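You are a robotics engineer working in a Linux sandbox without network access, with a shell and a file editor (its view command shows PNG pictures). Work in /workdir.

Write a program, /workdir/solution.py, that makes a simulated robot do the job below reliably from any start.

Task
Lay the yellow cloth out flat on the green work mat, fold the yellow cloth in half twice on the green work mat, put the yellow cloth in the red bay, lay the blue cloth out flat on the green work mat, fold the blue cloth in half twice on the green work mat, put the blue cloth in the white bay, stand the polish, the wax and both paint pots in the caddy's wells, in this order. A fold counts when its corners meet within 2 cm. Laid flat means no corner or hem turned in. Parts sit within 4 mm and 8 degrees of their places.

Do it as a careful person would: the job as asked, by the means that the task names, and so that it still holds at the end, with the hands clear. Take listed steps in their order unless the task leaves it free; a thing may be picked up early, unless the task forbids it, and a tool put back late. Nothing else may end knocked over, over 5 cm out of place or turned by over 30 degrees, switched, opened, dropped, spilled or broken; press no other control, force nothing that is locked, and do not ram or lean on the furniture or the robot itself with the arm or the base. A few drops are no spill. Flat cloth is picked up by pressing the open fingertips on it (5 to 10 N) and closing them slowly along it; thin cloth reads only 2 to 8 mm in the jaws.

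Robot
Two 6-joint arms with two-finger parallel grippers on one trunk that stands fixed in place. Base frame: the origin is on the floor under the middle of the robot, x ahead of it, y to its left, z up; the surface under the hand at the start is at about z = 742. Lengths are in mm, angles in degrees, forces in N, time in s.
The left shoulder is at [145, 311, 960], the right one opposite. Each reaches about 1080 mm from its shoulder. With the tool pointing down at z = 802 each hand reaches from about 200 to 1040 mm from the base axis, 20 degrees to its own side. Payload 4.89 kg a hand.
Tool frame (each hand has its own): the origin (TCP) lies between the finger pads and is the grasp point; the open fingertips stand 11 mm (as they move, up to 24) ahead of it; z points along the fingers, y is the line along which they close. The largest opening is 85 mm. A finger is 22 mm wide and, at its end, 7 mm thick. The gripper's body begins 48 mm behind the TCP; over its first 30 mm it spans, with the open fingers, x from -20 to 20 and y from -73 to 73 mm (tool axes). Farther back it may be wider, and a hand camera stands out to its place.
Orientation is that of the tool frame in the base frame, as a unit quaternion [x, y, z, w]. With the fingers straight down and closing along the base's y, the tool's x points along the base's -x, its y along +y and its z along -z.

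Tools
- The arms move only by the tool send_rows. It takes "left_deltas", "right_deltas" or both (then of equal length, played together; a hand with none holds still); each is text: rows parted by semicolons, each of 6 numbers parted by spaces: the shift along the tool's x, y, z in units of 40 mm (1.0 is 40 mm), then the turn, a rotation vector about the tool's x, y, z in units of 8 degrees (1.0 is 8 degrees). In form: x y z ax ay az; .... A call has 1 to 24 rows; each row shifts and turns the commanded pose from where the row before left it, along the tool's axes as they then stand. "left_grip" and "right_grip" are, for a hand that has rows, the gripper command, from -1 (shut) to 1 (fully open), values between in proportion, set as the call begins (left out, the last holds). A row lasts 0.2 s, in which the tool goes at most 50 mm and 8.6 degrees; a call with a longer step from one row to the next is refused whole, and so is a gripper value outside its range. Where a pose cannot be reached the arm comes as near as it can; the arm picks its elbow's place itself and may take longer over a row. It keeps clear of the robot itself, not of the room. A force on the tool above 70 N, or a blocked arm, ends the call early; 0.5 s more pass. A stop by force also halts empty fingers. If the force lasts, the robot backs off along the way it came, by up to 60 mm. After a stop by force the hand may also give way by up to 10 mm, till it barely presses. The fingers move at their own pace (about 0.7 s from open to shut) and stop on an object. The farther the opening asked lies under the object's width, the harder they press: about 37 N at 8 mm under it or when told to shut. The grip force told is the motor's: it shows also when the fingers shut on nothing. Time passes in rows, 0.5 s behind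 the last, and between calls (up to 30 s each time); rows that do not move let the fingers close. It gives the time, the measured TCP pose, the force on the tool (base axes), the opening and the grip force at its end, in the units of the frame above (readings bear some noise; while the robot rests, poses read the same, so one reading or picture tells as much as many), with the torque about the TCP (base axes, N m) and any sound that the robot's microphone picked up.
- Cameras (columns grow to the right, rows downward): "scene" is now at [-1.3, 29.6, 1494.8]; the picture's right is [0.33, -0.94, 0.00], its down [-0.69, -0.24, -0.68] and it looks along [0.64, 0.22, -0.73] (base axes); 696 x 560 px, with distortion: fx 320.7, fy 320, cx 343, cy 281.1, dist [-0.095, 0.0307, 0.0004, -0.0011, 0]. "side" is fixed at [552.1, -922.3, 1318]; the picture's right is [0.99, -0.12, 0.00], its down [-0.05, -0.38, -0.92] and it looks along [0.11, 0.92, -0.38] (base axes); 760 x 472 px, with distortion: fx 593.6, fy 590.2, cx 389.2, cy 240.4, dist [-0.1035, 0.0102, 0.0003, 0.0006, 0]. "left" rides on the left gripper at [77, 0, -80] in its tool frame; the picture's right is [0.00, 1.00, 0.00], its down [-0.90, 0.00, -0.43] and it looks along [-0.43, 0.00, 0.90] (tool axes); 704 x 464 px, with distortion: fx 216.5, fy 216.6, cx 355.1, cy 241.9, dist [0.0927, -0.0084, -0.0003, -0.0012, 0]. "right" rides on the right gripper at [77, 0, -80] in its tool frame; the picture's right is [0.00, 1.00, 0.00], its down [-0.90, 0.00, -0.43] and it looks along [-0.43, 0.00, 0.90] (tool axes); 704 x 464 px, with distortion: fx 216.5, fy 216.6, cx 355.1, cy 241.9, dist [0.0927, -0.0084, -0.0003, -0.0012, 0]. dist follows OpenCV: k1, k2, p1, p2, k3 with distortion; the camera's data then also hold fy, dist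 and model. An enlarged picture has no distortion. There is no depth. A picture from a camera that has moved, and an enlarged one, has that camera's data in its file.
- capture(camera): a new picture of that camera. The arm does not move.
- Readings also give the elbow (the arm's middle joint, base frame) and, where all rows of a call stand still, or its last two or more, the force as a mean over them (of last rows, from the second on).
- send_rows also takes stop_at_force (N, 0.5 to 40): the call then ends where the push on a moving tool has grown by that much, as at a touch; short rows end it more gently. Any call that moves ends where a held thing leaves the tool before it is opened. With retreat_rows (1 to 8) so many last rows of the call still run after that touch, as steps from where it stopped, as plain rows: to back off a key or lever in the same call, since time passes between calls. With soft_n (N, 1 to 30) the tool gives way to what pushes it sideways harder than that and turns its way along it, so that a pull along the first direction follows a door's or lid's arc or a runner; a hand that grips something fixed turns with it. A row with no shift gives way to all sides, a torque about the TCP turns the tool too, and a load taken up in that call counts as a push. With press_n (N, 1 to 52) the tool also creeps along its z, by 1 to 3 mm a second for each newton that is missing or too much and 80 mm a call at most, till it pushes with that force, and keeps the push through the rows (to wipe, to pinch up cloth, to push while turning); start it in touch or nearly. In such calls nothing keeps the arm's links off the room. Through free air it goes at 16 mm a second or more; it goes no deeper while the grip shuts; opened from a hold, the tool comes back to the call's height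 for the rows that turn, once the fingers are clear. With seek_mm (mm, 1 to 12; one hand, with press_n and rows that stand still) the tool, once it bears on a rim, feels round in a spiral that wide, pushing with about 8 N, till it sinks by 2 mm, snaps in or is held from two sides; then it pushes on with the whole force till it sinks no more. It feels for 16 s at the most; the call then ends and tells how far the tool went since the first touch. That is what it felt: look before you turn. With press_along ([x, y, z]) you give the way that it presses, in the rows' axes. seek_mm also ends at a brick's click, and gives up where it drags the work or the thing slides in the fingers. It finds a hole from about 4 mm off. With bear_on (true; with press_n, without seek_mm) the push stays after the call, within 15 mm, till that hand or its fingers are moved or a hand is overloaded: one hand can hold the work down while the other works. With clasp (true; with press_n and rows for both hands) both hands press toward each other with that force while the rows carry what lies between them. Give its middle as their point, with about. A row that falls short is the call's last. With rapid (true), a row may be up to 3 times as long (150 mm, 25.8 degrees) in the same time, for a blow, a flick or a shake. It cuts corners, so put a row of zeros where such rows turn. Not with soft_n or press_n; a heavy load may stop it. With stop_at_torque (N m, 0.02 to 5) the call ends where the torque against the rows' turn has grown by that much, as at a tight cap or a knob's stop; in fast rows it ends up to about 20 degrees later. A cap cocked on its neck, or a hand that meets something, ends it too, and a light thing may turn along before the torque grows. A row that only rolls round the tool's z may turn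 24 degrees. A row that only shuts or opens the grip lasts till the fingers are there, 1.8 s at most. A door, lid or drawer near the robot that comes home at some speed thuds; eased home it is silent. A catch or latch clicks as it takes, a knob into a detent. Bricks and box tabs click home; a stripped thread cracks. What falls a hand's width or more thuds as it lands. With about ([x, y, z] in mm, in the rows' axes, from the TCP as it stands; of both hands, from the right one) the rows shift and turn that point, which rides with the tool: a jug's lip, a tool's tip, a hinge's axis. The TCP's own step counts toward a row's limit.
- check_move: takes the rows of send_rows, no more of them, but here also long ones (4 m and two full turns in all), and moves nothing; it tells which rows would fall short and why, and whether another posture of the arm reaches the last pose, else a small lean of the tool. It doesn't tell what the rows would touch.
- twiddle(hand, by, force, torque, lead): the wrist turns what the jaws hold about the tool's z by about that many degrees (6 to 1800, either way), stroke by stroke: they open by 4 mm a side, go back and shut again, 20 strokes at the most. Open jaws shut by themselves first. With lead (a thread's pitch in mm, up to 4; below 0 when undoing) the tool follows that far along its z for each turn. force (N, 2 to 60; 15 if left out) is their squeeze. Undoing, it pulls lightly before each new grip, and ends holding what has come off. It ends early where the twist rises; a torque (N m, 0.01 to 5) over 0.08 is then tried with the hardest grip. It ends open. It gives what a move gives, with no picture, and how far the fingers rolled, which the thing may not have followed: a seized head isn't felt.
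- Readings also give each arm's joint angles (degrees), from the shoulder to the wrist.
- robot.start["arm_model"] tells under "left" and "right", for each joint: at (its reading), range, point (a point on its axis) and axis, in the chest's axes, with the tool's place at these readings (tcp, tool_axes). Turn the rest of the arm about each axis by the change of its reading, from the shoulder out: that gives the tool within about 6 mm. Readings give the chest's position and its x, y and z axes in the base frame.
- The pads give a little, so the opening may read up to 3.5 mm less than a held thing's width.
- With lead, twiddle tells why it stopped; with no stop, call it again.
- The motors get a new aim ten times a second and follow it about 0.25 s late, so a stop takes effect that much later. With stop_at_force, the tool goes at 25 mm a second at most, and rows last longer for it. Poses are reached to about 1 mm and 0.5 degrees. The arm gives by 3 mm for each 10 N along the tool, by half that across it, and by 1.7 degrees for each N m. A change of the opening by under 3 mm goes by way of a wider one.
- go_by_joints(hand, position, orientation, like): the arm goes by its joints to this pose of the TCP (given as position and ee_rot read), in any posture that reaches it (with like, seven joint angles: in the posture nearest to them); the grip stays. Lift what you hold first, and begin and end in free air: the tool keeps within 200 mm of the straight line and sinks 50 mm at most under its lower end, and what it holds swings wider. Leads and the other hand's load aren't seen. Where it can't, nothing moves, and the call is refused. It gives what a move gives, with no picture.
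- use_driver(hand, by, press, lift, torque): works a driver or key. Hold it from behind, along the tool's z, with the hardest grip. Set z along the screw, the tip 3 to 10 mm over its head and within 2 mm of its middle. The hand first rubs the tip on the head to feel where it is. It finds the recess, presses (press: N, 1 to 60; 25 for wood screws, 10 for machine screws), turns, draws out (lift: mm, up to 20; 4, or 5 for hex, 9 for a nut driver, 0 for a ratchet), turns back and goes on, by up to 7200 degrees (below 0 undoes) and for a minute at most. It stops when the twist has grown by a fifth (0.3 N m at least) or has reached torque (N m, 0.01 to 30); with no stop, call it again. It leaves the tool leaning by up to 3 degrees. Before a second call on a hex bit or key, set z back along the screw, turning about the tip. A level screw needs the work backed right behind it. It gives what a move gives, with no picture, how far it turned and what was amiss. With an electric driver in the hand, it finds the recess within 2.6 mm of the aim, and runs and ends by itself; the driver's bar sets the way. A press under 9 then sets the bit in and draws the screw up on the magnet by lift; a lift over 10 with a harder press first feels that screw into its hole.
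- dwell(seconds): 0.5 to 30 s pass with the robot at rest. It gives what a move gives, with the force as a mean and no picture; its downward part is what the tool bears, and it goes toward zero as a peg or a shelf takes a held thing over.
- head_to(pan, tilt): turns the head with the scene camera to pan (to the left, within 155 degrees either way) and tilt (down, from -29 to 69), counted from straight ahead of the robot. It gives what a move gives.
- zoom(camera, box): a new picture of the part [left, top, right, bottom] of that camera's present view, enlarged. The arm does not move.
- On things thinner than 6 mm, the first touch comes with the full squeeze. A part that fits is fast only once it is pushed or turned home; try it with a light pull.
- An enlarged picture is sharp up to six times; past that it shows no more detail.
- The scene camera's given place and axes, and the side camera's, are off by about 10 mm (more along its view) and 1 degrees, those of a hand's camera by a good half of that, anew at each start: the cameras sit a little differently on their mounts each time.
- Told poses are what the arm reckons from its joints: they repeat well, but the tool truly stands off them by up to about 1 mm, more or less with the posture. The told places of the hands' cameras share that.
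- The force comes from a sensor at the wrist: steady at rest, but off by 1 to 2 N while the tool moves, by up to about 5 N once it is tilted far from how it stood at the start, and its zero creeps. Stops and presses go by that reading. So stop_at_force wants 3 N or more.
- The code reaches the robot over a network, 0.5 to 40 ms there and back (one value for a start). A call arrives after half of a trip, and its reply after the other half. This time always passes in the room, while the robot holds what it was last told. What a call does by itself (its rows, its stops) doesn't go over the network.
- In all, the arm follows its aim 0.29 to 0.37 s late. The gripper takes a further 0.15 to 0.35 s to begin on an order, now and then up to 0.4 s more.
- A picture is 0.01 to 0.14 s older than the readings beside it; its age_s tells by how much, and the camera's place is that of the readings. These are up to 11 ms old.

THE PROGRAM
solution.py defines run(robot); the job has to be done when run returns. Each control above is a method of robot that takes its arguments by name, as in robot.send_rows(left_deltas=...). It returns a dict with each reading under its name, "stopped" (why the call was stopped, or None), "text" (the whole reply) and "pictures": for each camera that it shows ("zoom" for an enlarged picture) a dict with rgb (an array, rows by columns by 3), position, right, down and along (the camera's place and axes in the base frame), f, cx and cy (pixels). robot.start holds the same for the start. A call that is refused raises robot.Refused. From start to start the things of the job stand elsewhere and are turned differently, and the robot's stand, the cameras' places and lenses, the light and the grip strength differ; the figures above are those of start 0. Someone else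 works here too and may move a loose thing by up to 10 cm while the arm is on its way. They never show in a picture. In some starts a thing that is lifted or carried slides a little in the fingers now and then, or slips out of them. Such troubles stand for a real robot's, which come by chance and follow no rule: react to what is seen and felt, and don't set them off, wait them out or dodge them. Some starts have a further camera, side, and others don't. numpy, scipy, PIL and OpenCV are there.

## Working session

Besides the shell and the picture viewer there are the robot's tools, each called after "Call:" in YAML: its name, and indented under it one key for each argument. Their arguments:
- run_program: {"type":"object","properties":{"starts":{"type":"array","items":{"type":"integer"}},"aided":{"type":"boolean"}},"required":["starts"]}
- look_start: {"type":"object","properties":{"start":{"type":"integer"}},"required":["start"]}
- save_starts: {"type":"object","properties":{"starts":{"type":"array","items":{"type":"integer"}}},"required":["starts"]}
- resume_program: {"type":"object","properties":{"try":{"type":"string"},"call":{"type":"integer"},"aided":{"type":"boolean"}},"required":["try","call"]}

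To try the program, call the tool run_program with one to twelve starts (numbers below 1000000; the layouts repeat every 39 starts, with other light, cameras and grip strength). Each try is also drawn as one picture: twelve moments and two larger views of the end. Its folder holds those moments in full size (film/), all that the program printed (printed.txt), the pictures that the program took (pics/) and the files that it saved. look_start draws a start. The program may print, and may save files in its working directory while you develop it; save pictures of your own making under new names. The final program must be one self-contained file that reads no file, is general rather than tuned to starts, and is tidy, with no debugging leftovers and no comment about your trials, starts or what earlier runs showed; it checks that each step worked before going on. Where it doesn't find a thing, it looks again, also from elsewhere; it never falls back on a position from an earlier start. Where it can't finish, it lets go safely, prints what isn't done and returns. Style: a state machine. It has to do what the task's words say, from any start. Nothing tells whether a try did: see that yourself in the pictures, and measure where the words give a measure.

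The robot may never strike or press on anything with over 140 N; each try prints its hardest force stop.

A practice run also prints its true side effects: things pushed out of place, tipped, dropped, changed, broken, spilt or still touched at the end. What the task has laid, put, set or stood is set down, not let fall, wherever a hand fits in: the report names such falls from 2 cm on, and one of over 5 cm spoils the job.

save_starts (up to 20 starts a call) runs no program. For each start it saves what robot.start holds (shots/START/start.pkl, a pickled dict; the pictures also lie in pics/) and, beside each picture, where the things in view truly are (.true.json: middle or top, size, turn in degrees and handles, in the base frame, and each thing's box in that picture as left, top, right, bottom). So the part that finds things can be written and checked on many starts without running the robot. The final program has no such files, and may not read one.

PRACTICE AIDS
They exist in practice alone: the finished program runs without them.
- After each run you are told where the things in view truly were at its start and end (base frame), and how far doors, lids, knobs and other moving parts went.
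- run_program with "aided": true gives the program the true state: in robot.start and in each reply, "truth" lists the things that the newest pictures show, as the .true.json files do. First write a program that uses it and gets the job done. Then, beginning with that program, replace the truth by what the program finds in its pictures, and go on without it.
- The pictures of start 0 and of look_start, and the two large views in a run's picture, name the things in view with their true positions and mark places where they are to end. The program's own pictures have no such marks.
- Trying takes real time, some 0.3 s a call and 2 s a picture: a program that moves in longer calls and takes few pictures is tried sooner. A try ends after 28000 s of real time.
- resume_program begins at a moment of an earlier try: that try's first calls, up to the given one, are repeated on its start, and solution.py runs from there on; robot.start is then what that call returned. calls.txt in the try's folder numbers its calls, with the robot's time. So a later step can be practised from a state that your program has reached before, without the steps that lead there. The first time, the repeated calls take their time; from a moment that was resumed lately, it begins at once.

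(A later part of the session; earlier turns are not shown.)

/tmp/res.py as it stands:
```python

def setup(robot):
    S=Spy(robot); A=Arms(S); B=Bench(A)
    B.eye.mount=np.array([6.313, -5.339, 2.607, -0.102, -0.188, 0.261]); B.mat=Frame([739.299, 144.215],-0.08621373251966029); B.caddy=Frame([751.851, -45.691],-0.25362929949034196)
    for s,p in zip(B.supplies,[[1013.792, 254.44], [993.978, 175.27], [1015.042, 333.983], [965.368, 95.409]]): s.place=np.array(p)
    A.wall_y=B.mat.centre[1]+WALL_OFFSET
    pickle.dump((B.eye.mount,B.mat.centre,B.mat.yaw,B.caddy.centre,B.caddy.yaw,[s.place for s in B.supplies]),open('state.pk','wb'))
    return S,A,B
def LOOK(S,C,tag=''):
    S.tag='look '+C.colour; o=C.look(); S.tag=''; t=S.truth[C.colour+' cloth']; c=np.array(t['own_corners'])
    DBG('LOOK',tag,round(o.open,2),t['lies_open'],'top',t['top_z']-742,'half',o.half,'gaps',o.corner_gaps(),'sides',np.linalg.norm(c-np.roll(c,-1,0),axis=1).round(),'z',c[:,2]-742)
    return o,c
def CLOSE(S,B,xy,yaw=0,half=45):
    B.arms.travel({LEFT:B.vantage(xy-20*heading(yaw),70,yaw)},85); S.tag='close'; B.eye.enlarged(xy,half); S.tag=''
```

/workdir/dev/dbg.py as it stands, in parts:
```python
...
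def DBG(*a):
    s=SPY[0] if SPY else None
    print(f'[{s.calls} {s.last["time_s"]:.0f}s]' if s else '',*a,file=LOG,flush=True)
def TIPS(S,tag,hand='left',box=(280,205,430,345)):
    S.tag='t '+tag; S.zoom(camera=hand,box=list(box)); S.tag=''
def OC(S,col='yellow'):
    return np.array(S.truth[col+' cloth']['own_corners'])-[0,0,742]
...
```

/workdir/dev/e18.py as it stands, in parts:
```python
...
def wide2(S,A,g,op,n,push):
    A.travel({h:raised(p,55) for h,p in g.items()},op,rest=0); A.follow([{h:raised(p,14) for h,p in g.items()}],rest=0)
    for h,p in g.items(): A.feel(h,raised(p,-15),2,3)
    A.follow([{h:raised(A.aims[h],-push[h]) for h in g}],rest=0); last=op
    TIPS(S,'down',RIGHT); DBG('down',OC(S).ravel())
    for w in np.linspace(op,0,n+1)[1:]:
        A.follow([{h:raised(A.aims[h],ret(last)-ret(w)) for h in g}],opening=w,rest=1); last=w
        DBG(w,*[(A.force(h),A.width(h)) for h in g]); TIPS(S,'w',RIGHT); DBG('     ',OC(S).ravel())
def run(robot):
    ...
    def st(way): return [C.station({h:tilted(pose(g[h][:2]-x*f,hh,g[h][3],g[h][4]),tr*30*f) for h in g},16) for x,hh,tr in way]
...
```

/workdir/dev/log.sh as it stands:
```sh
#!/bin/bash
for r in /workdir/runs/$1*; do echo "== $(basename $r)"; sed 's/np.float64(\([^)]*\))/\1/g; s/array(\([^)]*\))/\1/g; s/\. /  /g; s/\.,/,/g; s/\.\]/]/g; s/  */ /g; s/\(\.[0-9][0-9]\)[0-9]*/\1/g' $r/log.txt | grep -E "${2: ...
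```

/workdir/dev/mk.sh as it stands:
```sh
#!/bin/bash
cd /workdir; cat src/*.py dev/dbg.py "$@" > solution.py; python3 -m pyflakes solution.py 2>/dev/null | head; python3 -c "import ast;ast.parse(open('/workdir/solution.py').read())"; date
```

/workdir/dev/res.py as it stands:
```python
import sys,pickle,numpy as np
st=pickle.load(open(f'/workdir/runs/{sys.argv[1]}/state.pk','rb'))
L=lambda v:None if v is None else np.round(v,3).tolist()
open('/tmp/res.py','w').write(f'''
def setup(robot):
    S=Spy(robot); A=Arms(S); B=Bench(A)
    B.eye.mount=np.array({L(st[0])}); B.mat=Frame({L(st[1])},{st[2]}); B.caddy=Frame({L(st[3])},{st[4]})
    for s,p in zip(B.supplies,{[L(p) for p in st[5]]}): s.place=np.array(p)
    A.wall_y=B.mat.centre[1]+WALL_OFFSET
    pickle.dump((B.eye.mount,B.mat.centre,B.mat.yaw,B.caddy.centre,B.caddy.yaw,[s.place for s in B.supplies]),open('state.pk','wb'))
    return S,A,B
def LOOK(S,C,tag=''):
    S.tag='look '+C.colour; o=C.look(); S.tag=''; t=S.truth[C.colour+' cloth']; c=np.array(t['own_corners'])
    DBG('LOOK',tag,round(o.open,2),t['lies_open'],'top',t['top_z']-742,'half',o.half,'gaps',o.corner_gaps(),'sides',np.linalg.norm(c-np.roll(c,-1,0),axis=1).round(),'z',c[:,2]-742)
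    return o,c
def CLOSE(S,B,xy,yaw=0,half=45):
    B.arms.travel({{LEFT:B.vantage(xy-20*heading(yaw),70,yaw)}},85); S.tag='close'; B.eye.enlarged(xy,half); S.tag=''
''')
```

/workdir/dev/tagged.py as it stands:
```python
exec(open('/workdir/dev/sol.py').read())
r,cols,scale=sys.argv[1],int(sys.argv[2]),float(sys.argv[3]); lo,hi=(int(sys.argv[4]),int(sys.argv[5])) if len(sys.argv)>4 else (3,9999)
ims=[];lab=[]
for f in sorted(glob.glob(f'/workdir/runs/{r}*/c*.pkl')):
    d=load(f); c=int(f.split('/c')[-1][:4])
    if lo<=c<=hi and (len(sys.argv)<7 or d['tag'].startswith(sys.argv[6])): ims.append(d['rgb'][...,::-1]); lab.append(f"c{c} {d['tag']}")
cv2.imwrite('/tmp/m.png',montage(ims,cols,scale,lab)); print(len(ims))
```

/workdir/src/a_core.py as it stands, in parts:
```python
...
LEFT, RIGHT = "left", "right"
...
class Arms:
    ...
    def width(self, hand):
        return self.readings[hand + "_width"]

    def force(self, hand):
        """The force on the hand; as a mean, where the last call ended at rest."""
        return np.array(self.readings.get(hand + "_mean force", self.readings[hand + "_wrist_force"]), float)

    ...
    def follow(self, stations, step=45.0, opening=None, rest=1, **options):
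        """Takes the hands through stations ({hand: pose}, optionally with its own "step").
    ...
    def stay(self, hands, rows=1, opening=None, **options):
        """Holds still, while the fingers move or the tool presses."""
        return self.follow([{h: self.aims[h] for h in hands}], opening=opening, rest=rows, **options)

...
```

```bash
cd /workdir; dev/log.sh 038
```

```text
== 038_start37
[2 280s] start 8.1 2.5 [-1.1 -1.2 8 ] 4.9 [ 115 108 -113 -99]
[5 287s] again 3.6 2.5 [-0.3 0.4 1.6] 6.5 [ 111 108 -111 -96]
[8 291s] up [3.1, 2.5] [25 4 26 35 22 29] z [30 17 20 37]
```

```bash
cd /workdir && python3 dev/res.py 035_start12; python3 - <<'EOF'
s=open('/workdir/dev/e18.py').read()
s=s.replace("TIPS(S,'down',RIGHT); DBG('down',OC(S).ravel())","pass").replace("""DBG(w,*[(A.force(h),A.width(h)) for h in g]); TIPS(S,'w',RIGHT); DBG('     ',OC(S).ravel())""","""pass
    for i in range(4):
        TIPS(S,'shut',RIGHT,(315,235,395,305)); DBG('shut',[A.width(h) for h in g],OC(S).ravel())
        j=[h for h in g if A.width(h)>5]
        if not j: break
        A.stay(j,1,opening=13); A.stay(j,1,opening=0)""")
s=s.replace("    back=60\n","""    back=60
    for hh in (30,70,105): A.follow(st(((0,hh,0),)),rest=1); TIPS(S,f'h{hh}',RIGHT,(305,215,405,305)); DBG(hh,[A.width(h) for h in g],OC(S).ravel())
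""")
open('/workdir/dev/e21.py','w').write(s)
EOF
dev/mk.sh /tmp/res.py dev/e21.py
```

```text
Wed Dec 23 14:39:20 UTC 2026
```

Call:
resume_program:
  try: "028_start12"
  call: 127
  aided: true

```text
start 12: the program crashed; ended at 238 s after 1 calls; force stops 0; side effects: none; picture: runs/039_start12/film.png
truly, at the start (base frame, mm): yellow cloth middle [425.0, 711.0, 754.0], its own corners [[379.0, 789.0, 741.0], [395.0, 702.0, 741.0], [444.0, 616.0, 741.0], [548.0, 722.0, 744.0]], 32% lying open; green work mat top [490.0, 295.0, 742.0], turned -90.0 degrees; red bay top [389.0, 103.0, 746.0], turned -90.0 degrees; blue cloth middle [694.0, 679.0, 755.0], its own corners [[597.0, 716.0, 749.0], [680.0, 655.0, 741.0], [820.0, 611.0, 741.0], [679.0, 782.0, 745.0]], 38% lying open; white bay top [617.0, 103.0, 746.0], turned -90.0 degrees; polish bottle middle [427.0, 443.0, 786.0], turned 62.0 degrees; wax tin middle [425.0, 355.0, 760.0], turned 136.0 degrees; paint pot middle [649.0, 417.0, 762.0], turned -49.0 degrees; paint pot middle [522.0, 295.0, 762.0], turned -166.0 degrees; polishing caddy middle [503.0, 103.0, 752.0], turned -90.0 degrees; instruction sheet middle [385.0, -150.0, 750.0], its own corners [[273.0, -87.0, 750.0], [288.0, -235.0, 750.0], [497.0, -213.0, 750.0], [482.0, -66.0, 750.0]], 100% lying open
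truly, at the end (base frame, mm): yellow cloth middle [559.0, 360.0, 745.0], its own corners [[492.0, 234.0, 743.0], [532.0, 464.0, 743.0], [512.0, 494.0, 748.0], [491.0, 247.0, 744.0]], 50% lying open; green work mat top [490.0, 295.0, 742.0], turned -90.0 degrees; red bay top [389.0, 103.0, 746.0], turned -90.0 degrees; blue cloth middle [694.0, 679.0, 755.0], its own corners [[597.0, 716.0, 749.0], [680.0, 655.0, 741.0], [820.0, 611.0, 741.0], [679.0, 782.0, 745.0]], 38% lying open; white bay top [617.0, 103.0, 746.0], turned -90.0 degrees; polish bottle middle [765.0, 485.0, 784.0], turned 62.0 degrees; wax tin middle [766.0, 245.0, 758.0], turned 136.0 degrees; paint pot middle [766.0, 405.0, 760.0], turned -49.0 degrees; paint pot middle [766.0, 325.0, 760.0], turned -166.0 degrees; instruction sheet middle [385.0, -150.0, 750.0], its own corners [[273.0, -87.0, 750.0], [288.0, -235.0, 750.0], [497.0, -213.0, 750.0], [482.0, -66.0, 750.0]], 100% lying open; polishing caddy middle [503.0, 103.0, 752.0], turned -90.0 degrees
Traceback (most recent call last):
  File "solution.py", line 1375, in run
    o,c=LOOK(S,C); f=heading(o.frame.yaw+90); s=-across(f); yaw=o.frame.yaw
        ~~~~^^^^^
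  File "solution.py", line 1354, in LOOK
    S.tag='look '+C.colour; o=C.look(); S.tag=''; t=S.truth[C.colour+' cloth']; c=np.array(t['own_corners'])
                              ~~~~~~^^
TypeError: Cloth.look() missing 3 required positional arguments: 'centre', 'half', and 'height'
```

```bash
cd /workdir; dev/log.sh 039 . 150;  rm -f /tmp/m.png; python3 dev/tagged.py 039 5 0.42 4 999
```

```text
== 039_start12Traceback (most recent call last):
  File "/workdir/dev/tagged.py", line 7, in <module>
    cv2.imwrite('/tmp/m.png',montage(ims,cols,scale,lab)); print(len(ims))
                             ~~~~~~~^^^^^^^^^^^^^^^^^^^^
  File "/workdir/dev/montage.py", line 4, in montage
    h=max(i.shape[0] for i in ims);w=max(i.shape[1] for i in ims)
ValueError: max() iterable argument is empty
```

View /tmp/m.png

```text
The path /tmp/m.png does not exist. Please provide a valid path.
```

```bash
cd /workdir && ls && ls dev src && wc -l src/*.py && cat dev/res.py && cat dev/e21.py
```

```text
dev
pics
runs
shots
solution.py
src
start0
dev:
corners.py
dbg.py
e1.py
e10.py
e11.py
e12.py
e13.py
e14.py
e15.py
e16.py
e17.py
e18.py
e19.py
e2.py
e20.py
e21.py
e3.py
e4.py
e5.py
e6.py
e7.py
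e8.py
e9.py
ed.py
kin.py
last.sh
ld.py
lib0.py
lib1.py
log.sh
looks.py
main.py
mk.sh
montage.py
pick.py
res.py
sol.py
tab.py
tab2.py
tagged.py
tail.sh
vis.py

src:
a_core.py
b_survey.py
c_things.py
d_outline.py
e_bench.py
f_cloth.py
g_job.py
  332 src/a_core.py
  111 src/b_survey.py
   97 src/c_things.py
   94 src/d_outline.py
  229 src/e_bench.py
  286 src/f_cloth.py
  134 src/g_job.py
 1283 total
import sys,pickle,numpy as np
st=pickle.load(open(f'/workdir/runs/{sys.argv[1]}/state.pk','rb'))
L=lambda v:None if v is None else np.round(v,3).tolist()
open('/tmp/res.py','w').write(f'''
def setup(robot):
    S=Spy(robot); A=Arms(S); B=Bench(A)
    B.eye.mount=np.array({L(st[0])}); B.mat=Frame({L(st[1])},{st[2]}); B.caddy=Frame({L(st[3])},{st[4]})
    for s,p in zip(B.supplies,{[L(p) for p in st[5]]}): s.place=np.array(p)
    A.wall_y=B.mat.centre[1]+WALL_OFFSET
    pickle.dump((B.eye.mount,B.mat.centre,B.mat.yaw,B.caddy.centre,B.caddy.yaw,[s.place for s in B.supplies]),open('state.pk','wb'))
    return S,A,B
def LOOK(S,C,tag=''):
    S.tag='look '+C.colour; o=C.look(); S.tag=''; t=S.truth[C.colour+' cloth']; c=np.array(t['own_corners'])
    DBG('LOOK',tag,round(o.open,2),t['lies_open'],'top',t['top_z']-742,'half',o.half,'gaps',o.corner_gaps(),'sides',np.linalg.norm(c-np.roll(c,-1,0),axis=1).round(),'z',c[:,2]-742)
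    return o,c
def CLOSE(S,B,xy,yaw=0,half=45):
    B.arms.travel({{LEFT:B.vantage(xy-20*heading(yaw),70,yaw)}},85); S.tag='close'; B.eye.enlarged(xy,half); S.tag=''
''')
ret=lambda w:np.interp(w,[25,40,60,85],[0,1.4,4.8,13])
def wide2(S,A,g,op,n,push):
    A.travel({h:raised(p,55) for h,p in g.items()},op,rest=0); A.follow([{h:raised(p,14) for h,p in g.items()}],rest=0)
    for h,p in g.items(): A.feel(h,raised(p,-15),2,3)
    A.follow([{h:raised(A.aims[h],-push[h]) for h in g}],rest=0); last=op
    pass
    for w in np.linspace(op,0,n+1)[1:]:
        A.follow([{h:raised(A.aims[h],ret(last)-ret(w)) for h in g}],opening=w,rest=1); last=w
        pass
    for i in range(4):
        TIPS(S,'shut',RIGHT,(315,235,395,305)); DBG('shut',[A.width(h) for h in g],OC(S).ravel())
        j=[h for h in g if A.width(h)>5]
        if not j: break
        A.stay(j,1,opening=13); A.stay(j,1,opening=0)
def run(robot):
    S,A,B=setup(robot); C=Cloth(B,'yellow')
    o,c=LOOK(S,C); f=heading(o.frame.yaw+90); s=-across(f); yaw=o.frame.yaw
    cs=o.frame.at(SQUARE*o.half); cs=np.array([o.rim[np.linalg.norm(o.rim-p,axis=1).argmin()] for p in cs]); DBG(cs.ravel())
    near=lambda p:o.rim[(np.abs((o.rim-p)@f)*5+np.abs((o.rim-p)@s)).argmin()]
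    N=near((cs[0]+cs[3])/2); O=near((cs[1]+cs[2])/2); DBG(N,O,yaw)
    g={RIGHT:pose(N+18*s,0,yaw,20),LEFT:pose(O-22*s,0,yaw,-20)}
    DBG(S.check_move(**A._deltas({h:[A.aims[h],raised(g[h],115),g[h]] for h in HANDS}))['text'])
    wide2(S,A,g,45,3,{RIGHT:4.5,LEFT:2})
    def st(way): return [C.station({h:tilted(pose(g[h][:2]-x*f,hh,g[h][3],g[h][4]),tr*30*f) for h in g},16) for x,hh,tr in way]
    back=60
    for hh in (30,70,105): A.follow(st(((0,hh,0),)),rest=1); TIPS(S,f'h{hh}',RIGHT,(305,215,405,305)); DBG(hh,[A.width(h) for h in g],OC(S).ravel())
    A.follow(st(((0,140,0),(-back,140,0))),rest=3); S.tag='up'; B.eye.whole(); TIPS(S,'up',RIGHT); DBG('up',OC(S).ravel(),*[(A.width(h),A.force(h)) for h in g])
    A.follow(st([(x-back,hh,tr) for x,hh,tr in ((15,110,0),(50,85,0.4),(100,48,1),(135,22,1),(150,14,1))]),rest=1); DBG('over',*[(A.width(h),A.force(h),A.pose(h)) for h in g]); TIPS(S,'over',RIGHT); DBG(OC(S).ravel())
    C.let_go(list(g))
    o,c=LOOK(S,C,'fold2'); DBG(OC(S).ravel())
    CLOSE(S,B,c[1,:2],-45,60); CLOSE(S,B,o.frame.centre-60*s-60*f,0,60)
```

```bash
cd /workdir && cat src/f_cloth.py
```

```text
# ---------------------------------------------------------------- handling a cloth

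LANE_Y = 80.0                   # the middle of the strip of the mat on which cloths are laid
HEAPS = {"yellow": (-60, 340), "blue": (140, 340)}      # where to look first, in the mat's frame
OUTWARD = {LEFT: 1, RIGHT: -1}
SPLAY = {LEFT: 15.0, RIGHT: 25.0}

# Ways to lay what hangs from the hands: advance, height, the fingertips' trailing lean, mm a row.
TRAIL_WAY = ((0, 370, 0, 12), (30, 335, 0, 22), (110, 290, 0, 22), (210, 205, 0, 22), (340, 50, 15, 22),
             (370, 15, 20, 22))
SPREAD_WAY = ((0, 285, 0, 12), (25, 240, 0, 15), (75, 195, 5, 18), (165, 120, 15, 22), (270, 35, 30, 22),
              (310, 10, 30, 12))
FOLD_WAY = ((0, 138, 0, 25), (1, 136, 0, 0.7), (15, 112, 0, 14), (50, 88, 12, 16), (100, 50, 30, 16),
            (135, 21, 30, 16), (150, 12, 30, 10))


def tip_retreat(opening):
    """How far the open fingertips stand back from the shut ones."""
    return np.interp(opening, [25, 40, 60, 85], [0, 1.4, 4.8, 13])


def placed(hold, frame, height, lean=(0, 0)):
    """The poses of hands that stand as the hold ({hand: pose}) says within a frame."""
    return {h: tilted(pose(frame.at(p[:2]), height, p[3] + frame.yaw, p[4]), lean) for h, p in hold.items()}


def laying(hold, start, direction, way):
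    """The stations that lay a hanging cloth from a start frame on, along a direction in that frame."""
    ahead = turned(direction, start.yaw)
    return [{**placed(hold, Frame(start.centre + advance * ahead, start.yaw), height, -lean * ahead), "step": step}
            for advance, height, lean, step in way]


def abreast(span):
    """The hold of two hands side by side, leaning apart."""
    return {h: pose([0, OUTWARD[h] * span / 2], 0, -90 * OUTWARD[h], SPLAY[h]) for h in HANDS}


class Cloth:
    """Spreads, folds and puts away the cloth of one colour."""

    def __init__(self, bench, colour):
        self.bench, self.arms, self.colour = bench, bench.arms, colour
        self.outline = None
        self.random = np.random.default_rng(0)

    def look(self, centre, half, height, level=2.0):
        """Takes the outline from above, with the hands clear of the cloth."""
        bench = self.bench
        poses = [pose(centre + [45, 0], h) for h in range(height, height - 101, -20)]
        above = next((p for p in poses if self.arms.reaches(LEFT, p)), None)
        above = bench.vantage(poses[-1][:2], poses[-1][2]) if above is None else above
        self.arms.travel({LEFT: above, RIGHT: bench.aside()}, 85)
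        SPY[0].tag = 'look ' + self.colour  # DBG
        rim = cloth_rim(bench.eye.enlarged(centre, half), self.colour, centre, half + 100, bench.caddy, level)
        SPY[0].tag = ''  # DBG
        self.outline = None if rim is None else Outline(rim)
        return self.outline

    def find(self, offsets):
        """Looks for the cloth at these places of the mat, and again where it lies off the picture's middle."""
        for centre in self.bench.mat.at(offsets):
            for _ in range(3):
                if self.look(centre, 225, 330) is None:
                    break
                if np.abs(self.outline.rim - centre).max() < 185:
                    return self.outline
                offset = self.bench.mat.offsets((self.outline.rim.min(axis=0) + self.outline.rim.max(axis=0)) / 2)
                centre, last = self.bench.mat.at(np.clip(offset, [-200, -200], [150, 350])), centre
                if norm(centre - last) < 30:
                    return self.outline
        if self.outline is None:
            raise Setback(f"the {self.colour} cloth is not to be seen")
        return self.outline

    def within_reach(self, stations):
        return all(self.arms.reaches(h, s[h]) for s in stations for h in HANDS if h in s)

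    def carry(self, stations, rest=1):
        """Takes the held cloth through stations, with the tools leaning where reach needs it."""
        hands = [h for h in HANDS if h in stations[0]]
        for station, hand in itertools.product(stations, hands):
            leaned = self.arms.leaned(hand, station[hand])
            station[hand] = station[hand] if leaned is None else leaned
        self.arms.follow(stations, rest=rest)
        if min(self.arms.width(h) for h in hands) < 1.0:
            raise Slipped("the cloth has left the fingers")

    def pinch(self, grips, opening=30.0, push=1.5, steps=1):
        """Presses the open fingertips on the cloth and closes them along it."""
        arms = self.arms
        arms.travel({h: raised(p, 55) for h, p in grips.items()}, opening, rest=0)
        for extra in (0.0, 0.7):
            arms.follow([{h: raised(p, 8 + 11 * np.sin(np.radians(abs(p[4])))) for h, p in grips.items()}],
                        step=20, rest=0)
            for hand, p in grips.items():
                arms.feel(hand, raised(p, -8), 2, 3)
            arms.follow([{h: raised(arms.aims[h], -extra - np.interp(arm_shape(h, p)[1], [400, 560], [0.5, push]))
                          for h, p in grips.items()}], rest=0)
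            widths = np.linspace(opening, 0, steps + 1)
            for last, width in zip(widths, widths[1:]):
                arms.follow([{h: raised(arms.aims[h], tip_retreat(last) - tip_retreat(max(width, 30)))
                              for h in grips}], opening=width)
            DBG('   shut', *[(h[0], round(arm_shape(h, p)[1]), round(p[4]), round(arms.pose(h)[2], 1), arms.force(h)[2], arms.width(h)) for h, p in grips.items()])
            grips = {h: p for h, p in grips.items() if arms.width(h) < 1.5}
            if not grips:
                return
            arms.follow([{h: raised(p, 25) for h, p in grips.items()}], step=8, opening=opening, rest=0)
        raise Setback("the fingers missed the cloth")

    def let_go(self, hands, opening=30.0):
        arms = self.arms
        arms.stay(hands, 3, opening=opening)
        arms.follow([{h: arms.aims[h] - np.r_[50 * tool_frame(arms.aims[h])[1][:, 2], 0, 0, 0]
                      for h in hands}], step=15, rest=0)

    def grip_at(self, hand, place, inward, natural):
        """What speaks against pinching there along the inward direction, and the pose for it."""
        ideal = natural + wrap(bearing(inward) + 90 - natural, 180)
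        choices = []
        for turn in range(-45, 46, 15) if self.bench.room_at(place) else ():
            ends = self.arms.pitched(hand, [pose(place, h, ideal + turn) for h in (0, 60)])
            if ends is not None:
                heel = np.clip(ends[0][4], -8, 8) * heading(ideal + turn)
                choices.append(((turn / 60) ** 2 + (ends[0][4] / 50) ** 2, shifted(ends[0], heel)))
        return min(choices, key=lambda choice: choice[0], default=(np.inf, None))

    def choose_point(self, bite=13.0):
        """The best grip for the left hand alone: at a likely corner, else anywhere on the cloth."""
        outline, choices = self.outline, []
        spots = [(v.place + bite * v.inward, v.inward, v.corner) for v in outline.vertices]
        for place in outline.rim[::40]:
            inward = unit(outline.frame.centre - place)
            spots += [(place + depth * inward, inward, -0.3 - depth / 100) for depth in (25, 60)]
        for place, inward, merit in spots:
            cost, grip = self.grip_at(LEFT, place, inward, 0)
            if grip is not None and outline.depth(place + 15 * inward) > 6:
                choices.append((merit - cost + self.random.normal(0, 0.15), grip))
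        if not choices:
            raise Setback(f"the {self.colour} cloth is out of reach")
        return max(choices, key=lambda choice: choice[0])[1]

    def trail(self, grip):
        """Lifts the cloth by one point till it hangs, and trails it out across the mat."""
        mat = self.bench.mat
        start = Frame(mat.at([-30, 330]), mat.yaw + 7)
        hold = {LEFT: pose([0, 0], 0, np.clip(grip[3] - start.yaw, -30, 30))}
        self.pinch({LEFT: grip})
        self.carry([{LEFT: pose(grip[:2] + share * (start.centre - grip[:2]), height, grip[3]), "step": step}
                    for share, height, step in ((0.1, 120, 25), (0.6, 370, 35))], rest=0)
        self.carry(laying(hold, start, [0, -1], TRAIL_WAY))
        self.let_go([LEFT])

    def choose_pair(self):
        """The best grips for both hands: at two likely corners, at best the ends of the far hem."""
        outline, choices = self.outline, []
        for right, left in itertools.permutations(outline.vertices, 2):
            span, turn = norm(left.place - right.place), wrap(bearing(left.place - right.place) - 90)
            if span < 135 or not -80 < turn < 100:
                continue
            costs, grips = zip(*(self.grip_at(h, v.place + 13 * v.inward, v.inward, turn - 90 * OUTWARD[h])
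                                 for h, v in ((LEFT, left), (RIGHT, right))))
            hem = ramp(outline.waviness(left, right), 25, 10) * ramp(abs(span - 240), 45, 20)
            turns_over = (outline.rim.mean(axis=0) - left.place) @ heading(turn) < 0
            merit = ((left.corner + right.corner) * (1 + 0.5 * hem) + (0.7 + 0.6 * turns_over) * hem
                     + min(span, 260) / 200 - 2 * left.corner * right.corner * ramp(span, 262, 280)
                     - sum(costs) - (turn / 150) ** 2 + self.random.normal(0, 0.1))
            if np.isfinite(merit) and hand_gap(dict(zip(HANDS, grips))) > 25:
                choices.append((merit, dict(zip(HANDS, grips))))
        return max(choices, key=lambda choice: choice[0])[1] if choices else None

    def spread(self, grips):
        """Lifts the cloth by two points, draws it out between them and lays it toward the robot."""
        mat = self.bench.mat
        line = grips[LEFT][:2] - grips[RIGHT][:2]
        middle, span, turn = grips[RIGHT][:2] + line / 2, norm(line) - 15, wrap(bearing(line) - 90 - mat.yaw)
        start = Frame(mat.at([min(170, self.bench.free_depth() - 50), LANE_Y]), mat.yaw)
        aloft, stations = placed(abreast(span), start, 0), []
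        for share, height in ((0, 40), (0.1, 120), (0.25, 200), (0.5, 270), (0.75, 285), (1, 285)):
            frame = Frame(middle + share * (start.at([-40, 0]) - middle), mat.yaw + (1 - share) * turn)
            stations.append({h: np.r_[p[:3], grips[h][3:] + share * (aloft[h][3:] - grips[h][3:])]
                             for h, p in placed(abreast(span), frame, height).items()} | {"step": 28})
        self.pinch(grips)
        self.carry(stations, rest=3)
        self.carry(laying(abreast(self.draw_out(span)), start, [-1, 0], SPREAD_WAY))
        self.let_go(HANDS)

    def draw_out(self, span):
        """Parts the hands till the cloth between them begins to pull; returns the span just short of that."""
        arms = self.arms
        line = unit(arms.aims[LEFT][:2] - arms.aims[RIGHT][:2])
        ends = {h: shifted(arms.aims[h], OUTWARD[h] * line * max(300 - span, 1) / 2) for h in HANDS}

        def pull():
            return (arms.force(RIGHT) - arms.force(LEFT))[:2] @ line / 2

        slack = pull()
        while arms.follow([ends], step=2, stop_at_force=2.5, rest=0):
            arms.stay(HANDS, 3)
            DBG('   pull', round(norm(arms.pose(LEFT)[:2] - arms.pose(RIGHT)[:2])), pull() - slack)
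            if pull() - slack > 0.8:
                break
        DBG('   drawn', round(span), round(norm(arms.pose(LEFT)[:2] - arms.pose(RIGHT)[:2])), pull() - slack, [arms.width(h) for h in HANDS])
        return norm(arms.pose(LEFT)[:2] - arms.pose(RIGHT)[:2]) - 5

    def dress(self, index):
        """Strokes a corner that lies turned in back out with the shut fingers, and pats it down."""
        corner, gap = self.outline.corners[index], self.outline.gaps[index]
        inward = unit(self.outline.frame.centre - corner)
        yaw = wrap(bearing(inward) + 90, 180)
        way = [pose(corner + depth * inward, height, yaw) for depth, height in
               ((2 * gap + 28, 30), (2 * gap + 28, 3.5), (-15, 3.5), (-15, 25), (16, 25), (16, 6), (16, -3))]
        self.arms.travel({LEFT: way[0]}, 0, rest=0)
        self.arms.follow([{LEFT: p, "step": step} for p, step in zip(way[1:], (10, 6, 20, 20, 10))], rest=0)
        self.arms.move(LEFT, way[-1], step=2, stop_at_force=3, rest=0)

    def fold(self, grips, frame, starts, direction, **pinching):
        """Lifts the cloth by the line between two grips, so that it hangs doubled, and lays it so."""
        hold = {h: pose(frame.offsets(p[:2]), 0, p[3] - frame.yaw, p[4]) for h, p in grips.items()}
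        ways = (laying(hold, start, direction, FOLD_WAY) for start in starts)
        way = next((way for way in ways if self.within_reach(way)), None)
        if way is None or not self.within_reach([grips]) or not all(self.bench.room_at(p[:2]) for p in grips.values()):
            raise Setback(f"the {self.colour} cloth lies out of reach for a fold")
        self.pinch(grips, **pinching)
        TRUE(self, 'pinched')  # DBG
        self.carry([{**placed(hold, frame, FOLD_WAY[0][1]), "step": 16}], rest=0)
        TRUE(self, 'up')  # DBG
        self.carry(way)
        self.let_go(HANDS)

    def midline(self, first):
        """The rim's points in the middles of a side and of the opposite one."""
        corners = np.roll(self.outline.corners, -first, axis=0)
        ends = corners[:2].mean(axis=0), corners[2:].mean(axis=0)
        return [self.outline.crossing(end, ends[1] - ends[0]) for end in ends]

    def fold_once(self):
        """Folds the flat cloth to a strip across the mat, its hems on the far side."""
        mat = self.bench.mat
        right, left = self.midline(0)
        frame = Frame((right + left) / 2, bearing(left - right) - 90)
        grips = {h: pose(end - 12 * OUTWARD[h] * unit(left - right), 0, frame.yaw - 90 * OUTWARD[h])
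                 for h, end in ((LEFT, left), (RIGHT, right))}
        farthest = min(185, self.bench.free_depth() - 35, 740 - mat.centre[0])
        starts = [Frame(mat.at([farthest - back, 65]), mat.yaw) for back in range(0, 61, 15)]
        self.fold(grips, frame, starts, [-1, 0])

    def fold_twice(self):
        """Folds the strip to a square whose new fold faces the cloth's bay."""
        mat = self.bench.mat
        far, near = self.midline(1)
        frame = Frame((near + far) / 2, bearing(far - near))
        grips = {LEFT: pose(far - 18 * unit(far - near), 0, frame.yaw, -20),
                 RIGHT: pose(near + 22 * unit(far - near), 0, frame.yaw, 20)}
        bay_x = mat.offsets(self.bench.caddy.at(BAYS[self.colour]))[0]
        xs = np.arange(max(-130, 440 - mat.centre[0]), self.bench.free_depth() - 150, 15)
        starts = [Frame(mat.at([x, 150]), mat.yaw + np.clip((bay_x - x) / 4, -40, 40))
                  for x in sorted(xs, key=lambda x: abs(x - bay_x))]
        self.fold(grips, frame, starts, [0, -1], opening=45, push=3.5, steps=3)

    def put_away(self):
        """Takes the folded cloth by its last fold and trails it low over the rim into its bay."""
        arms, caddy = self.arms, self.bench.caddy
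        bay = Frame(caddy.at(BAYS[self.colour]), caddy.yaw)
        edge = self.midline(0)[0]
        yaw = bearing(self.outline.corners[1] - self.outline.corners[0])
        inward = heading(yaw + 90)
        grip = pose(edge + 20 * inward, 13.4, yaw, 0, 35)
        arms.travel({LEFT: self.bench.vantage(self.bench.mat.at([-40, 230]), 200),
                     RIGHT: raised(shifted(grip, -20 * inward), 25)}, 30, rest=0)
        arms.follow([{RIGHT: shifted(grip, -20 * inward), "step": 8}, {RIGHT: grip, "step": 5}])
        arms.stay([RIGHT], 1, opening=0)
        DBG('   loop', arms.width(RIGHT))
        knots = np.array([grip[:2], grip[:2] - 60 * inward, bay.at([0, 170]), bay.at([0, -46])])
        shares = np.linspace(0, 1, 13)[1:, None]
        weights = shares ** [0, 1, 2, 3] * (1 - shares) ** [3, 2, 1, 0] * [1, 3, 3, 1]
        tail, stations = grip[:2] + 60 * inward, []
        for place in weights @ knots:
            tail = place + 60 * unit(tail - place)
            height = min(50, 13 + 0.8 * norm(place - grip[:2]), 19 + 0.6 * norm(place - knots[-1]))
            stations.append({RIGHT: pose(place, height, bearing(tail - place) - 90, 0, 35), "step": 12})
        stations[-1][RIGHT][5] = 28
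        self.carry(stations)
        self.let_go([RIGHT], 22)
```

```bash
cd /workdir && cat src/a_core.py
```

```text
import itertools
from collections import namedtuple

import cv2
import numpy as np
from scipy.ndimage import gaussian_filter1d, maximum_filter1d
from scipy.optimize import least_squares
from scipy.spatial.transform import Rotation

LEFT, RIGHT = "left", "right"
HANDS = (LEFT, RIGHT)
MAT_Z = 742.0
MAT_HALF = np.array([227.0, 309.0])
WALL_OFFSET = 545.0             # from the mat's middle to the wall on its left
WORK_FAR = 198.0                # the cloths need the mat up to so far behind its middle
TIP = 24.0                      # the shut fingertips' lead over the TCP
CLEAR = 115.0                   # fingertips so high pass over all that stands on the table
SQUARE = np.array([[-1.0, -1.0], [1.0, -1.0], [1.0, 1.0], [-1.0, 1.0]])


# ---------------------------------------------------------------- geometry

def norm(v):
    return float(np.linalg.norm(v))


def unit(v):
    return np.asarray(v, float) / max(norm(v), 1e-9)


def bearing(v):
    return float(np.degrees(np.arctan2(v[1], v[0])))


def heading(degrees):
    return np.array([np.cos(np.radians(degrees)), np.sin(np.radians(degrees))])


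def across(v):
    """The plane vector turned by a quarter turn to the left."""
    return np.array([-v[1], v[0]])


def wrap(degrees, period=360.0):
    return (degrees + period / 2) % period - period / 2


def turned(points, degrees):
    x = heading(degrees)
    return np.asarray(points, float) @ np.array([x, across(x)])


def gap_to_segment(points, a, b):
    points = np.asarray(points, float)
    share = np.clip((points - a) @ (b - a) / max(norm(b - a) ** 2, 1e-9), 0, 1)
    return np.linalg.norm(points - a - share[..., None] * (b - a), axis=-1)


def at_height(points, height):
    """Plane points as points in space, so high over the mat."""
    points = np.asarray(points, float)
    z = np.broadcast_to(MAT_Z + height, points.shape[:-1])
    return np.concatenate([points, z[..., None]], axis=-1)


def pose(xy, height, yaw=0.0, pitch=0.0, roll=0.0):
    """A hand's pose: the place of the shut fingertips, their height over the mat, and angles.

    At yaw 0 the fingers close along y and the camera is on the robot's side. Pitch swings the
    fingertips forward about the closing line, roll swings them to the left along it.
    """
    return np.array([xy[0], xy[1], height, yaw, pitch, roll], float)


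def raised(p, by):
    return p + np.array([0, 0, by, 0, 0, 0])


def shifted(p, by):
    return p + np.array([by[0], by[1], 0, 0, 0, 0])


RIGHT_REST = pose([400, -400], 200, 60)
DOWNWARD = np.diag([-1.0, 1.0, -1.0])
HAND_BALLS = np.array([[0, 0, 8, 25], [0, 0, -30, 48], [0, 0, -70, 62], [0, 0, -130, 48], [0, 0, -185, 50],
                       [0, 0, -242, 65], [77, 0, -80, 35]], float)      # in the tool's axes, with radius


def tool_frame(p):
    """The TCP and the tool's axes for a pose."""
    axes = Rotation.from_euler("ZYX", [p[3], -p[4], p[5]], degrees=True).as_matrix() @ DOWNWARD
    return at_height(p[:2], p[2]) - TIP * axes[:, 2], axes


def tilted(p, lean):
    """The pose with the fingertips swung toward a plane direction, by its length in degrees."""
    turn = Rotation.from_rotvec([lean[1], -lean[0], 0], degrees=True).as_matrix()
    yaw, nod, roll = Rotation.from_matrix(turn @ tool_frame(p)[1] @ DOWNWARD).as_euler("ZYX", degrees=True)
    return pose(p, p[2], p[3] + wrap(yaw - p[3]), -nod, roll)


def arm_shape(hand, p):
    """The arm's azimuth, its stretch from shoulder to wrist, and the wrist housing's place."""
    side = 1 if hand == LEFT else -1
    shoulder = np.array([60.0, 420.0 * side, 960.0])
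    tcp, axes = tool_frame(p)
    wrist = tcp - 242 * axes[:, 2] - shoulder
    azimuth = bearing(wrist) + side * np.degrees(np.arcsin(134 / max(norm(wrist[:2]), 134)))
    lateral = np.append(heading(azimuth + 90), 0)
    housing = wrist + 134 * side * lateral - 100 * unit(np.cross(axes[:, 2], lateral))
    return azimuth, norm(housing), shoulder + housing


def hand_gap(poses):
    """The room between the two hands, each taken as a chain of balls."""
    chains = []
    for hand, p in poses.items():
        tcp, axes = tool_frame(p)
        chains.append(np.vstack([tcp + HAND_BALLS[:, :3] @ axes.T, arm_shape(hand, p)[2]]))
    radii = np.append(HAND_BALLS[:, 3], 65)
    return (np.linalg.norm(chains[0][:, None] - chains[1], axis=-1) - radii[:, None] - radii).min()


# ---------------------------------------------------------------- the arms

class Setback(Exception):
    """A step did not come off; the job goes on from a fresh look."""


class Slipped(Setback):
    """What a hand held has left it."""


class Arms:
    """Moves the hands through poses and keeps the newest readings."""

    def __init__(self, robot):
        self.robot = robot
        self.readings = dict(robot.start)
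        self.aims = {hand: self.pose(hand) for hand in HANDS}
        self.wall_y = np.inf

    def width(self, hand):
        return self.readings[hand + "_width"]

    def force(self, hand):
        """The force on the hand; as a mean, where the last call ended at rest."""
        return np.array(self.readings.get(hand + "_mean force", self.readings[hand + "_wrist_force"]), float)

    def pose(self, hand):
        axes = Rotation.from_quat(self.readings[hand + "_ee_rot"]).as_matrix()
        tips = np.array(self.readings[hand + "_position"]) + TIP * axes[:, 2]
        yaw, nod, roll = Rotation.from_matrix(axes @ DOWNWARD).as_euler("ZYX", degrees=True)
        p = pose(tips, tips[2] - MAT_Z, yaw, -nod, roll)
        azimuth = arm_shape(hand, p)[0]
        p[3] = azimuth + wrap(yaw - azimuth)
        return p

    def reaches(self, hand, p):
        """Whether the arm gets to the pose, with wrist, fingers and camera clear of the wall."""
        azimuth, stretch, housing = arm_shape(hand, p)
        tcp, axes = tool_frame(p)
        outermost = max(housing[1] + 75, (tcp + axes @ [90, 0, -90])[1] + 40,
                        (tcp - 242 * axes[:, 2])[1] + 70, tcp[1] + 80)
        return 150 < stretch < 805 and abs(p[3] - azimuth) < 160 and outermost < self.wall_y

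    def leaned(self, hand, p):
        """The pose, with the tool leaning as far from or toward the arm's base as reach needs."""
        radial = np.r_[0, 0, 0, 0, heading(arm_shape(hand, p)[0] - p[3])]
        for lean in sorted(range(-44, 45, 4), key=abs):
            if self.reaches(hand, p + lean * radial):
                return p + lean * radial
        return None

    def pitched(self, hand, poses, most=32):
        """The poses with the least common pitch that brings them all within reach."""
        for pitch in sorted(range(-most, most + 1, 4), key=abs):
            tried = [p + [0, 0, 0, 0, pitch, 0] for p in poses]
            if all(self.reaches(hand, p) for p in tried):
                return tried
        return None

    def follow(self, stations, step=45.0, opening=None, rest=1, **options):
        """Takes the hands through stations ({hand: pose}, optionally with its own "step").

        Returns why the robot stopped early, if that was asked for; other stops are setbacks.
        """
        hands = [h for h in HANDS if any(h in station for station in stations)]
        tracks = {h: [self.aims[h]] for h in hands}
        for station in stations:
            ends = {h: (tracks[h][-1], station.get(h, tracks[h][-1])) for h in hands}
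            count = max(max(norm(b[:3] - a[:3]) / station.get("step", step),
                            np.abs(b[3:] - a[3:]).sum() / 8.4) for a, b in ends.values())
            for h, (a, b) in ends.items():
                tracks[h].extend(np.linspace(a, b, int(np.ceil(count)) + 1)[1:])
        tracks = {h: track + [track[-1]] * rest for h, track in tracks.items()}
        for first in range(0, len(tracks[hands[0]]) - 1, 24):
            why = self._send({h: track[first:first + 25] for h, track in tracks.items()}, opening, options)
            if why and "as was asked" in why:
                return why
            if why:
                raise (Slipped if "left the tool" in why else Setback)(why)
        return None

    def move(self, hand, *poses, **options):
        return self.follow([{hand: p} for p in poses], **options)

    def travel(self, goals, opening=None, rest=1):
        """Takes hands up, over the things on the table and down to their goals ({hand: pose})."""
        def aloft(hand, p):
            high = raised(p, max(CLEAR - p[2], 0))
            leaned = self.leaned(hand, high)
            return high if leaned is None else leaned

        self.follow([{h: aloft(h, self.aims[h]) for h in goals},
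                     {h: aloft(h, p) for h, p in goals.items()}, goals], opening=opening, rest=rest)

    def stay(self, hands, rows=1, opening=None, **options):
        """Holds still, while the fingers move or the tool presses."""
        return self.follow([{h: self.aims[h] for h in hands}], opening=opening, rest=rows, **options)

    def feel(self, hand, goal, step, force):
        """Moves till the goal or a touch that a second try confirms; tells whether it touched."""
        touch = None
        while self.move(hand, goal, step=step, stop_at_force=force):
            if touch is not None and norm(self.pose(hand)[:3] - goal[:3]) > norm(touch - goal[:3]) - 1.5:
                return True
            touch = self.pose(hand)[:3]
        return False

    @staticmethod
    def _deltas(tracks):
        texts = {}
        for hand, track in tracks.items():
            frames = [tool_frame(p) for p in track]
            rows = [np.r_[axes.T @ (to - tcp) / 40,
                          Rotation.from_matrix(axes.T @ to_axes).as_rotvec(degrees=True) / 8]
                    for (tcp, axes), (to, to_axes) in zip(frames, frames[1:])]
            texts[hand + "_deltas"] = "; ".join(" ".join(f"{v:.4f}" for v in row) for row in rows)
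        return texts

    def _send(self, tracks, opening, options):
        call = {**self._deltas(tracks), **options}
        if opening is not None:
            call.update({hand + "_grip": float(np.clip(opening / 42.5 - 1, -1, 1)) for hand in tracks})
        reply = self.robot.send_rows(**call)
        self.readings = reply
        self.aims.update({hand: track[-1] for hand, track in tracks.items()})
        for hand in HANDS:
            reached = self.pose(hand)
            if hand in tracks and not reply["stopped"] and norm(reached - self.aims[hand]) > 6: DBG('   SHORT', hand, self.aims[hand], reached - self.aims[hand])
            if reply["stopped"] or hand in tracks and ("press_n" in options or norm(reached - self.aims[hand]) > 4):
                self.aims[hand] = reached
        return reply["stopped"]


# ---------------------------------------------------------------- pictures

class View:
    """A picture with its camera; mount corrects the told place and axes (mm, degrees)."""

    def __init__(self, picture, mount=np.zeros(6)):
        self.picture = picture
        told = np.column_stack([picture["right"], picture["down"], picture["along"]])
        self.place = np.asarray(picture["position"]) + told @ mount[:3]
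        self.axes = told @ Rotation.from_rotvec(mount[3:], degrees=True).as_matrix()
        self.focal = np.array([picture["f"], picture.get("fy", picture["f"])])
        self.centre = np.array([picture["cx"], picture["cy"]])
        self.dist = np.asarray(picture.get("dist", np.zeros(5)), float)
        self.rgb = np.ascontiguousarray(picture["rgb"])
        self.size = np.array(self.rgb.shape[1::-1])

    def _distort(self, ideal):
        k1, k2, p1, p2, k3 = self.dist
        x, y = ideal[..., 0], ideal[..., 1]
        r2 = np.minimum(x * x + y * y, 5.0)
        gain = 1 + r2 * (k1 + r2 * (k2 + r2 * k3))
        return np.stack([x * gain + 2 * p1 * x * y + p2 * (r2 + 2 * x * x),
                         y * gain + 2 * p2 * x * y + p1 * (r2 + 2 * y * y)], axis=-1)

    def pixels(self, points):
        local = (np.asarray(points, float) - self.place) @ self.axes
        ideal = np.clip(local[..., :2] / np.maximum(local[..., 2:], 1e-3), -20, 20)
        return self._distort(ideal) * self.focal + self.centre

    def ground(self, pixels, height=0.0):
        """Where the pixels' rays meet the level so high over the mat."""
        seen = (np.asarray(pixels, float) - self.centre) / self.focal
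        ideal = seen.copy()
        for _ in range(12 if self.dist.any() else 0):
            ideal += 0.8 * (seen - self._distort(ideal))
        rays = ideal @ self.axes[:, :2].T + self.axes[:, 2]
        drop = np.minimum(rays[..., 2:], -1e-3)
        return self.place[:2] + rays[..., :2] * (MAT_Z + height - self.place[2]) / drop

    def shows(self, points):
        """Which of the points lie within the picture."""
        uv = self.pixels(points)
        return ((uv > 2) & (uv < self.size - 3)).all(axis=-1)

    def sample(self, points, image=None, outside=0):
        """The picture's values (or those of an image like it) at a 2-D array of points."""
        uv = self.pixels(points).astype(np.float32)
        return cv2.remap(self.rgb if image is None else image, uv[..., 0], uv[..., 1],
                         cv2.INTER_LINEAR, borderValue=outside)


class Eye:
    """The left hand's camera."""

    def __init__(self, arms):
        self.arms = arms
        self.mount = np.zeros(6)
        self.lens = arms.robot.capture(camera=LEFT)["pictures"][LEFT]
        tcp, axes = tool_frame(arms.pose(LEFT))
        self.seat = {name: axes.T @ self.lens[name] for name in ("right", "down", "along")}
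        self.offset = axes.T @ (self.lens["position"] - tcp)

    def whole(self):
        return View(self.arms.robot.capture(camera=LEFT)["pictures"][LEFT], self.mount)

    def enlarged(self, centre, half, height=0.0):
        """An enlarged picture of the level square round the centre."""
        tcp, axes = tool_frame(self.arms.pose(LEFT))
        camera = {**self.lens, **{name: axes @ v for name, v in self.seat.items()},
                  "position": tcp + axes @ self.offset}
        view = View(camera, self.mount)
        pixels = view.pixels(at_height(centre + half * SQUARE, height))
        low = np.clip(pixels.min(axis=0), 0, view.size - 40)
        high = np.clip(pixels.max(axis=0), low + 40, view.size)
        reply = self.arms.robot.zoom(camera=LEFT, box=[int(v) for v in (*low, *high)])
        return View(reply["pictures"]["zoom"], self.mount)
```

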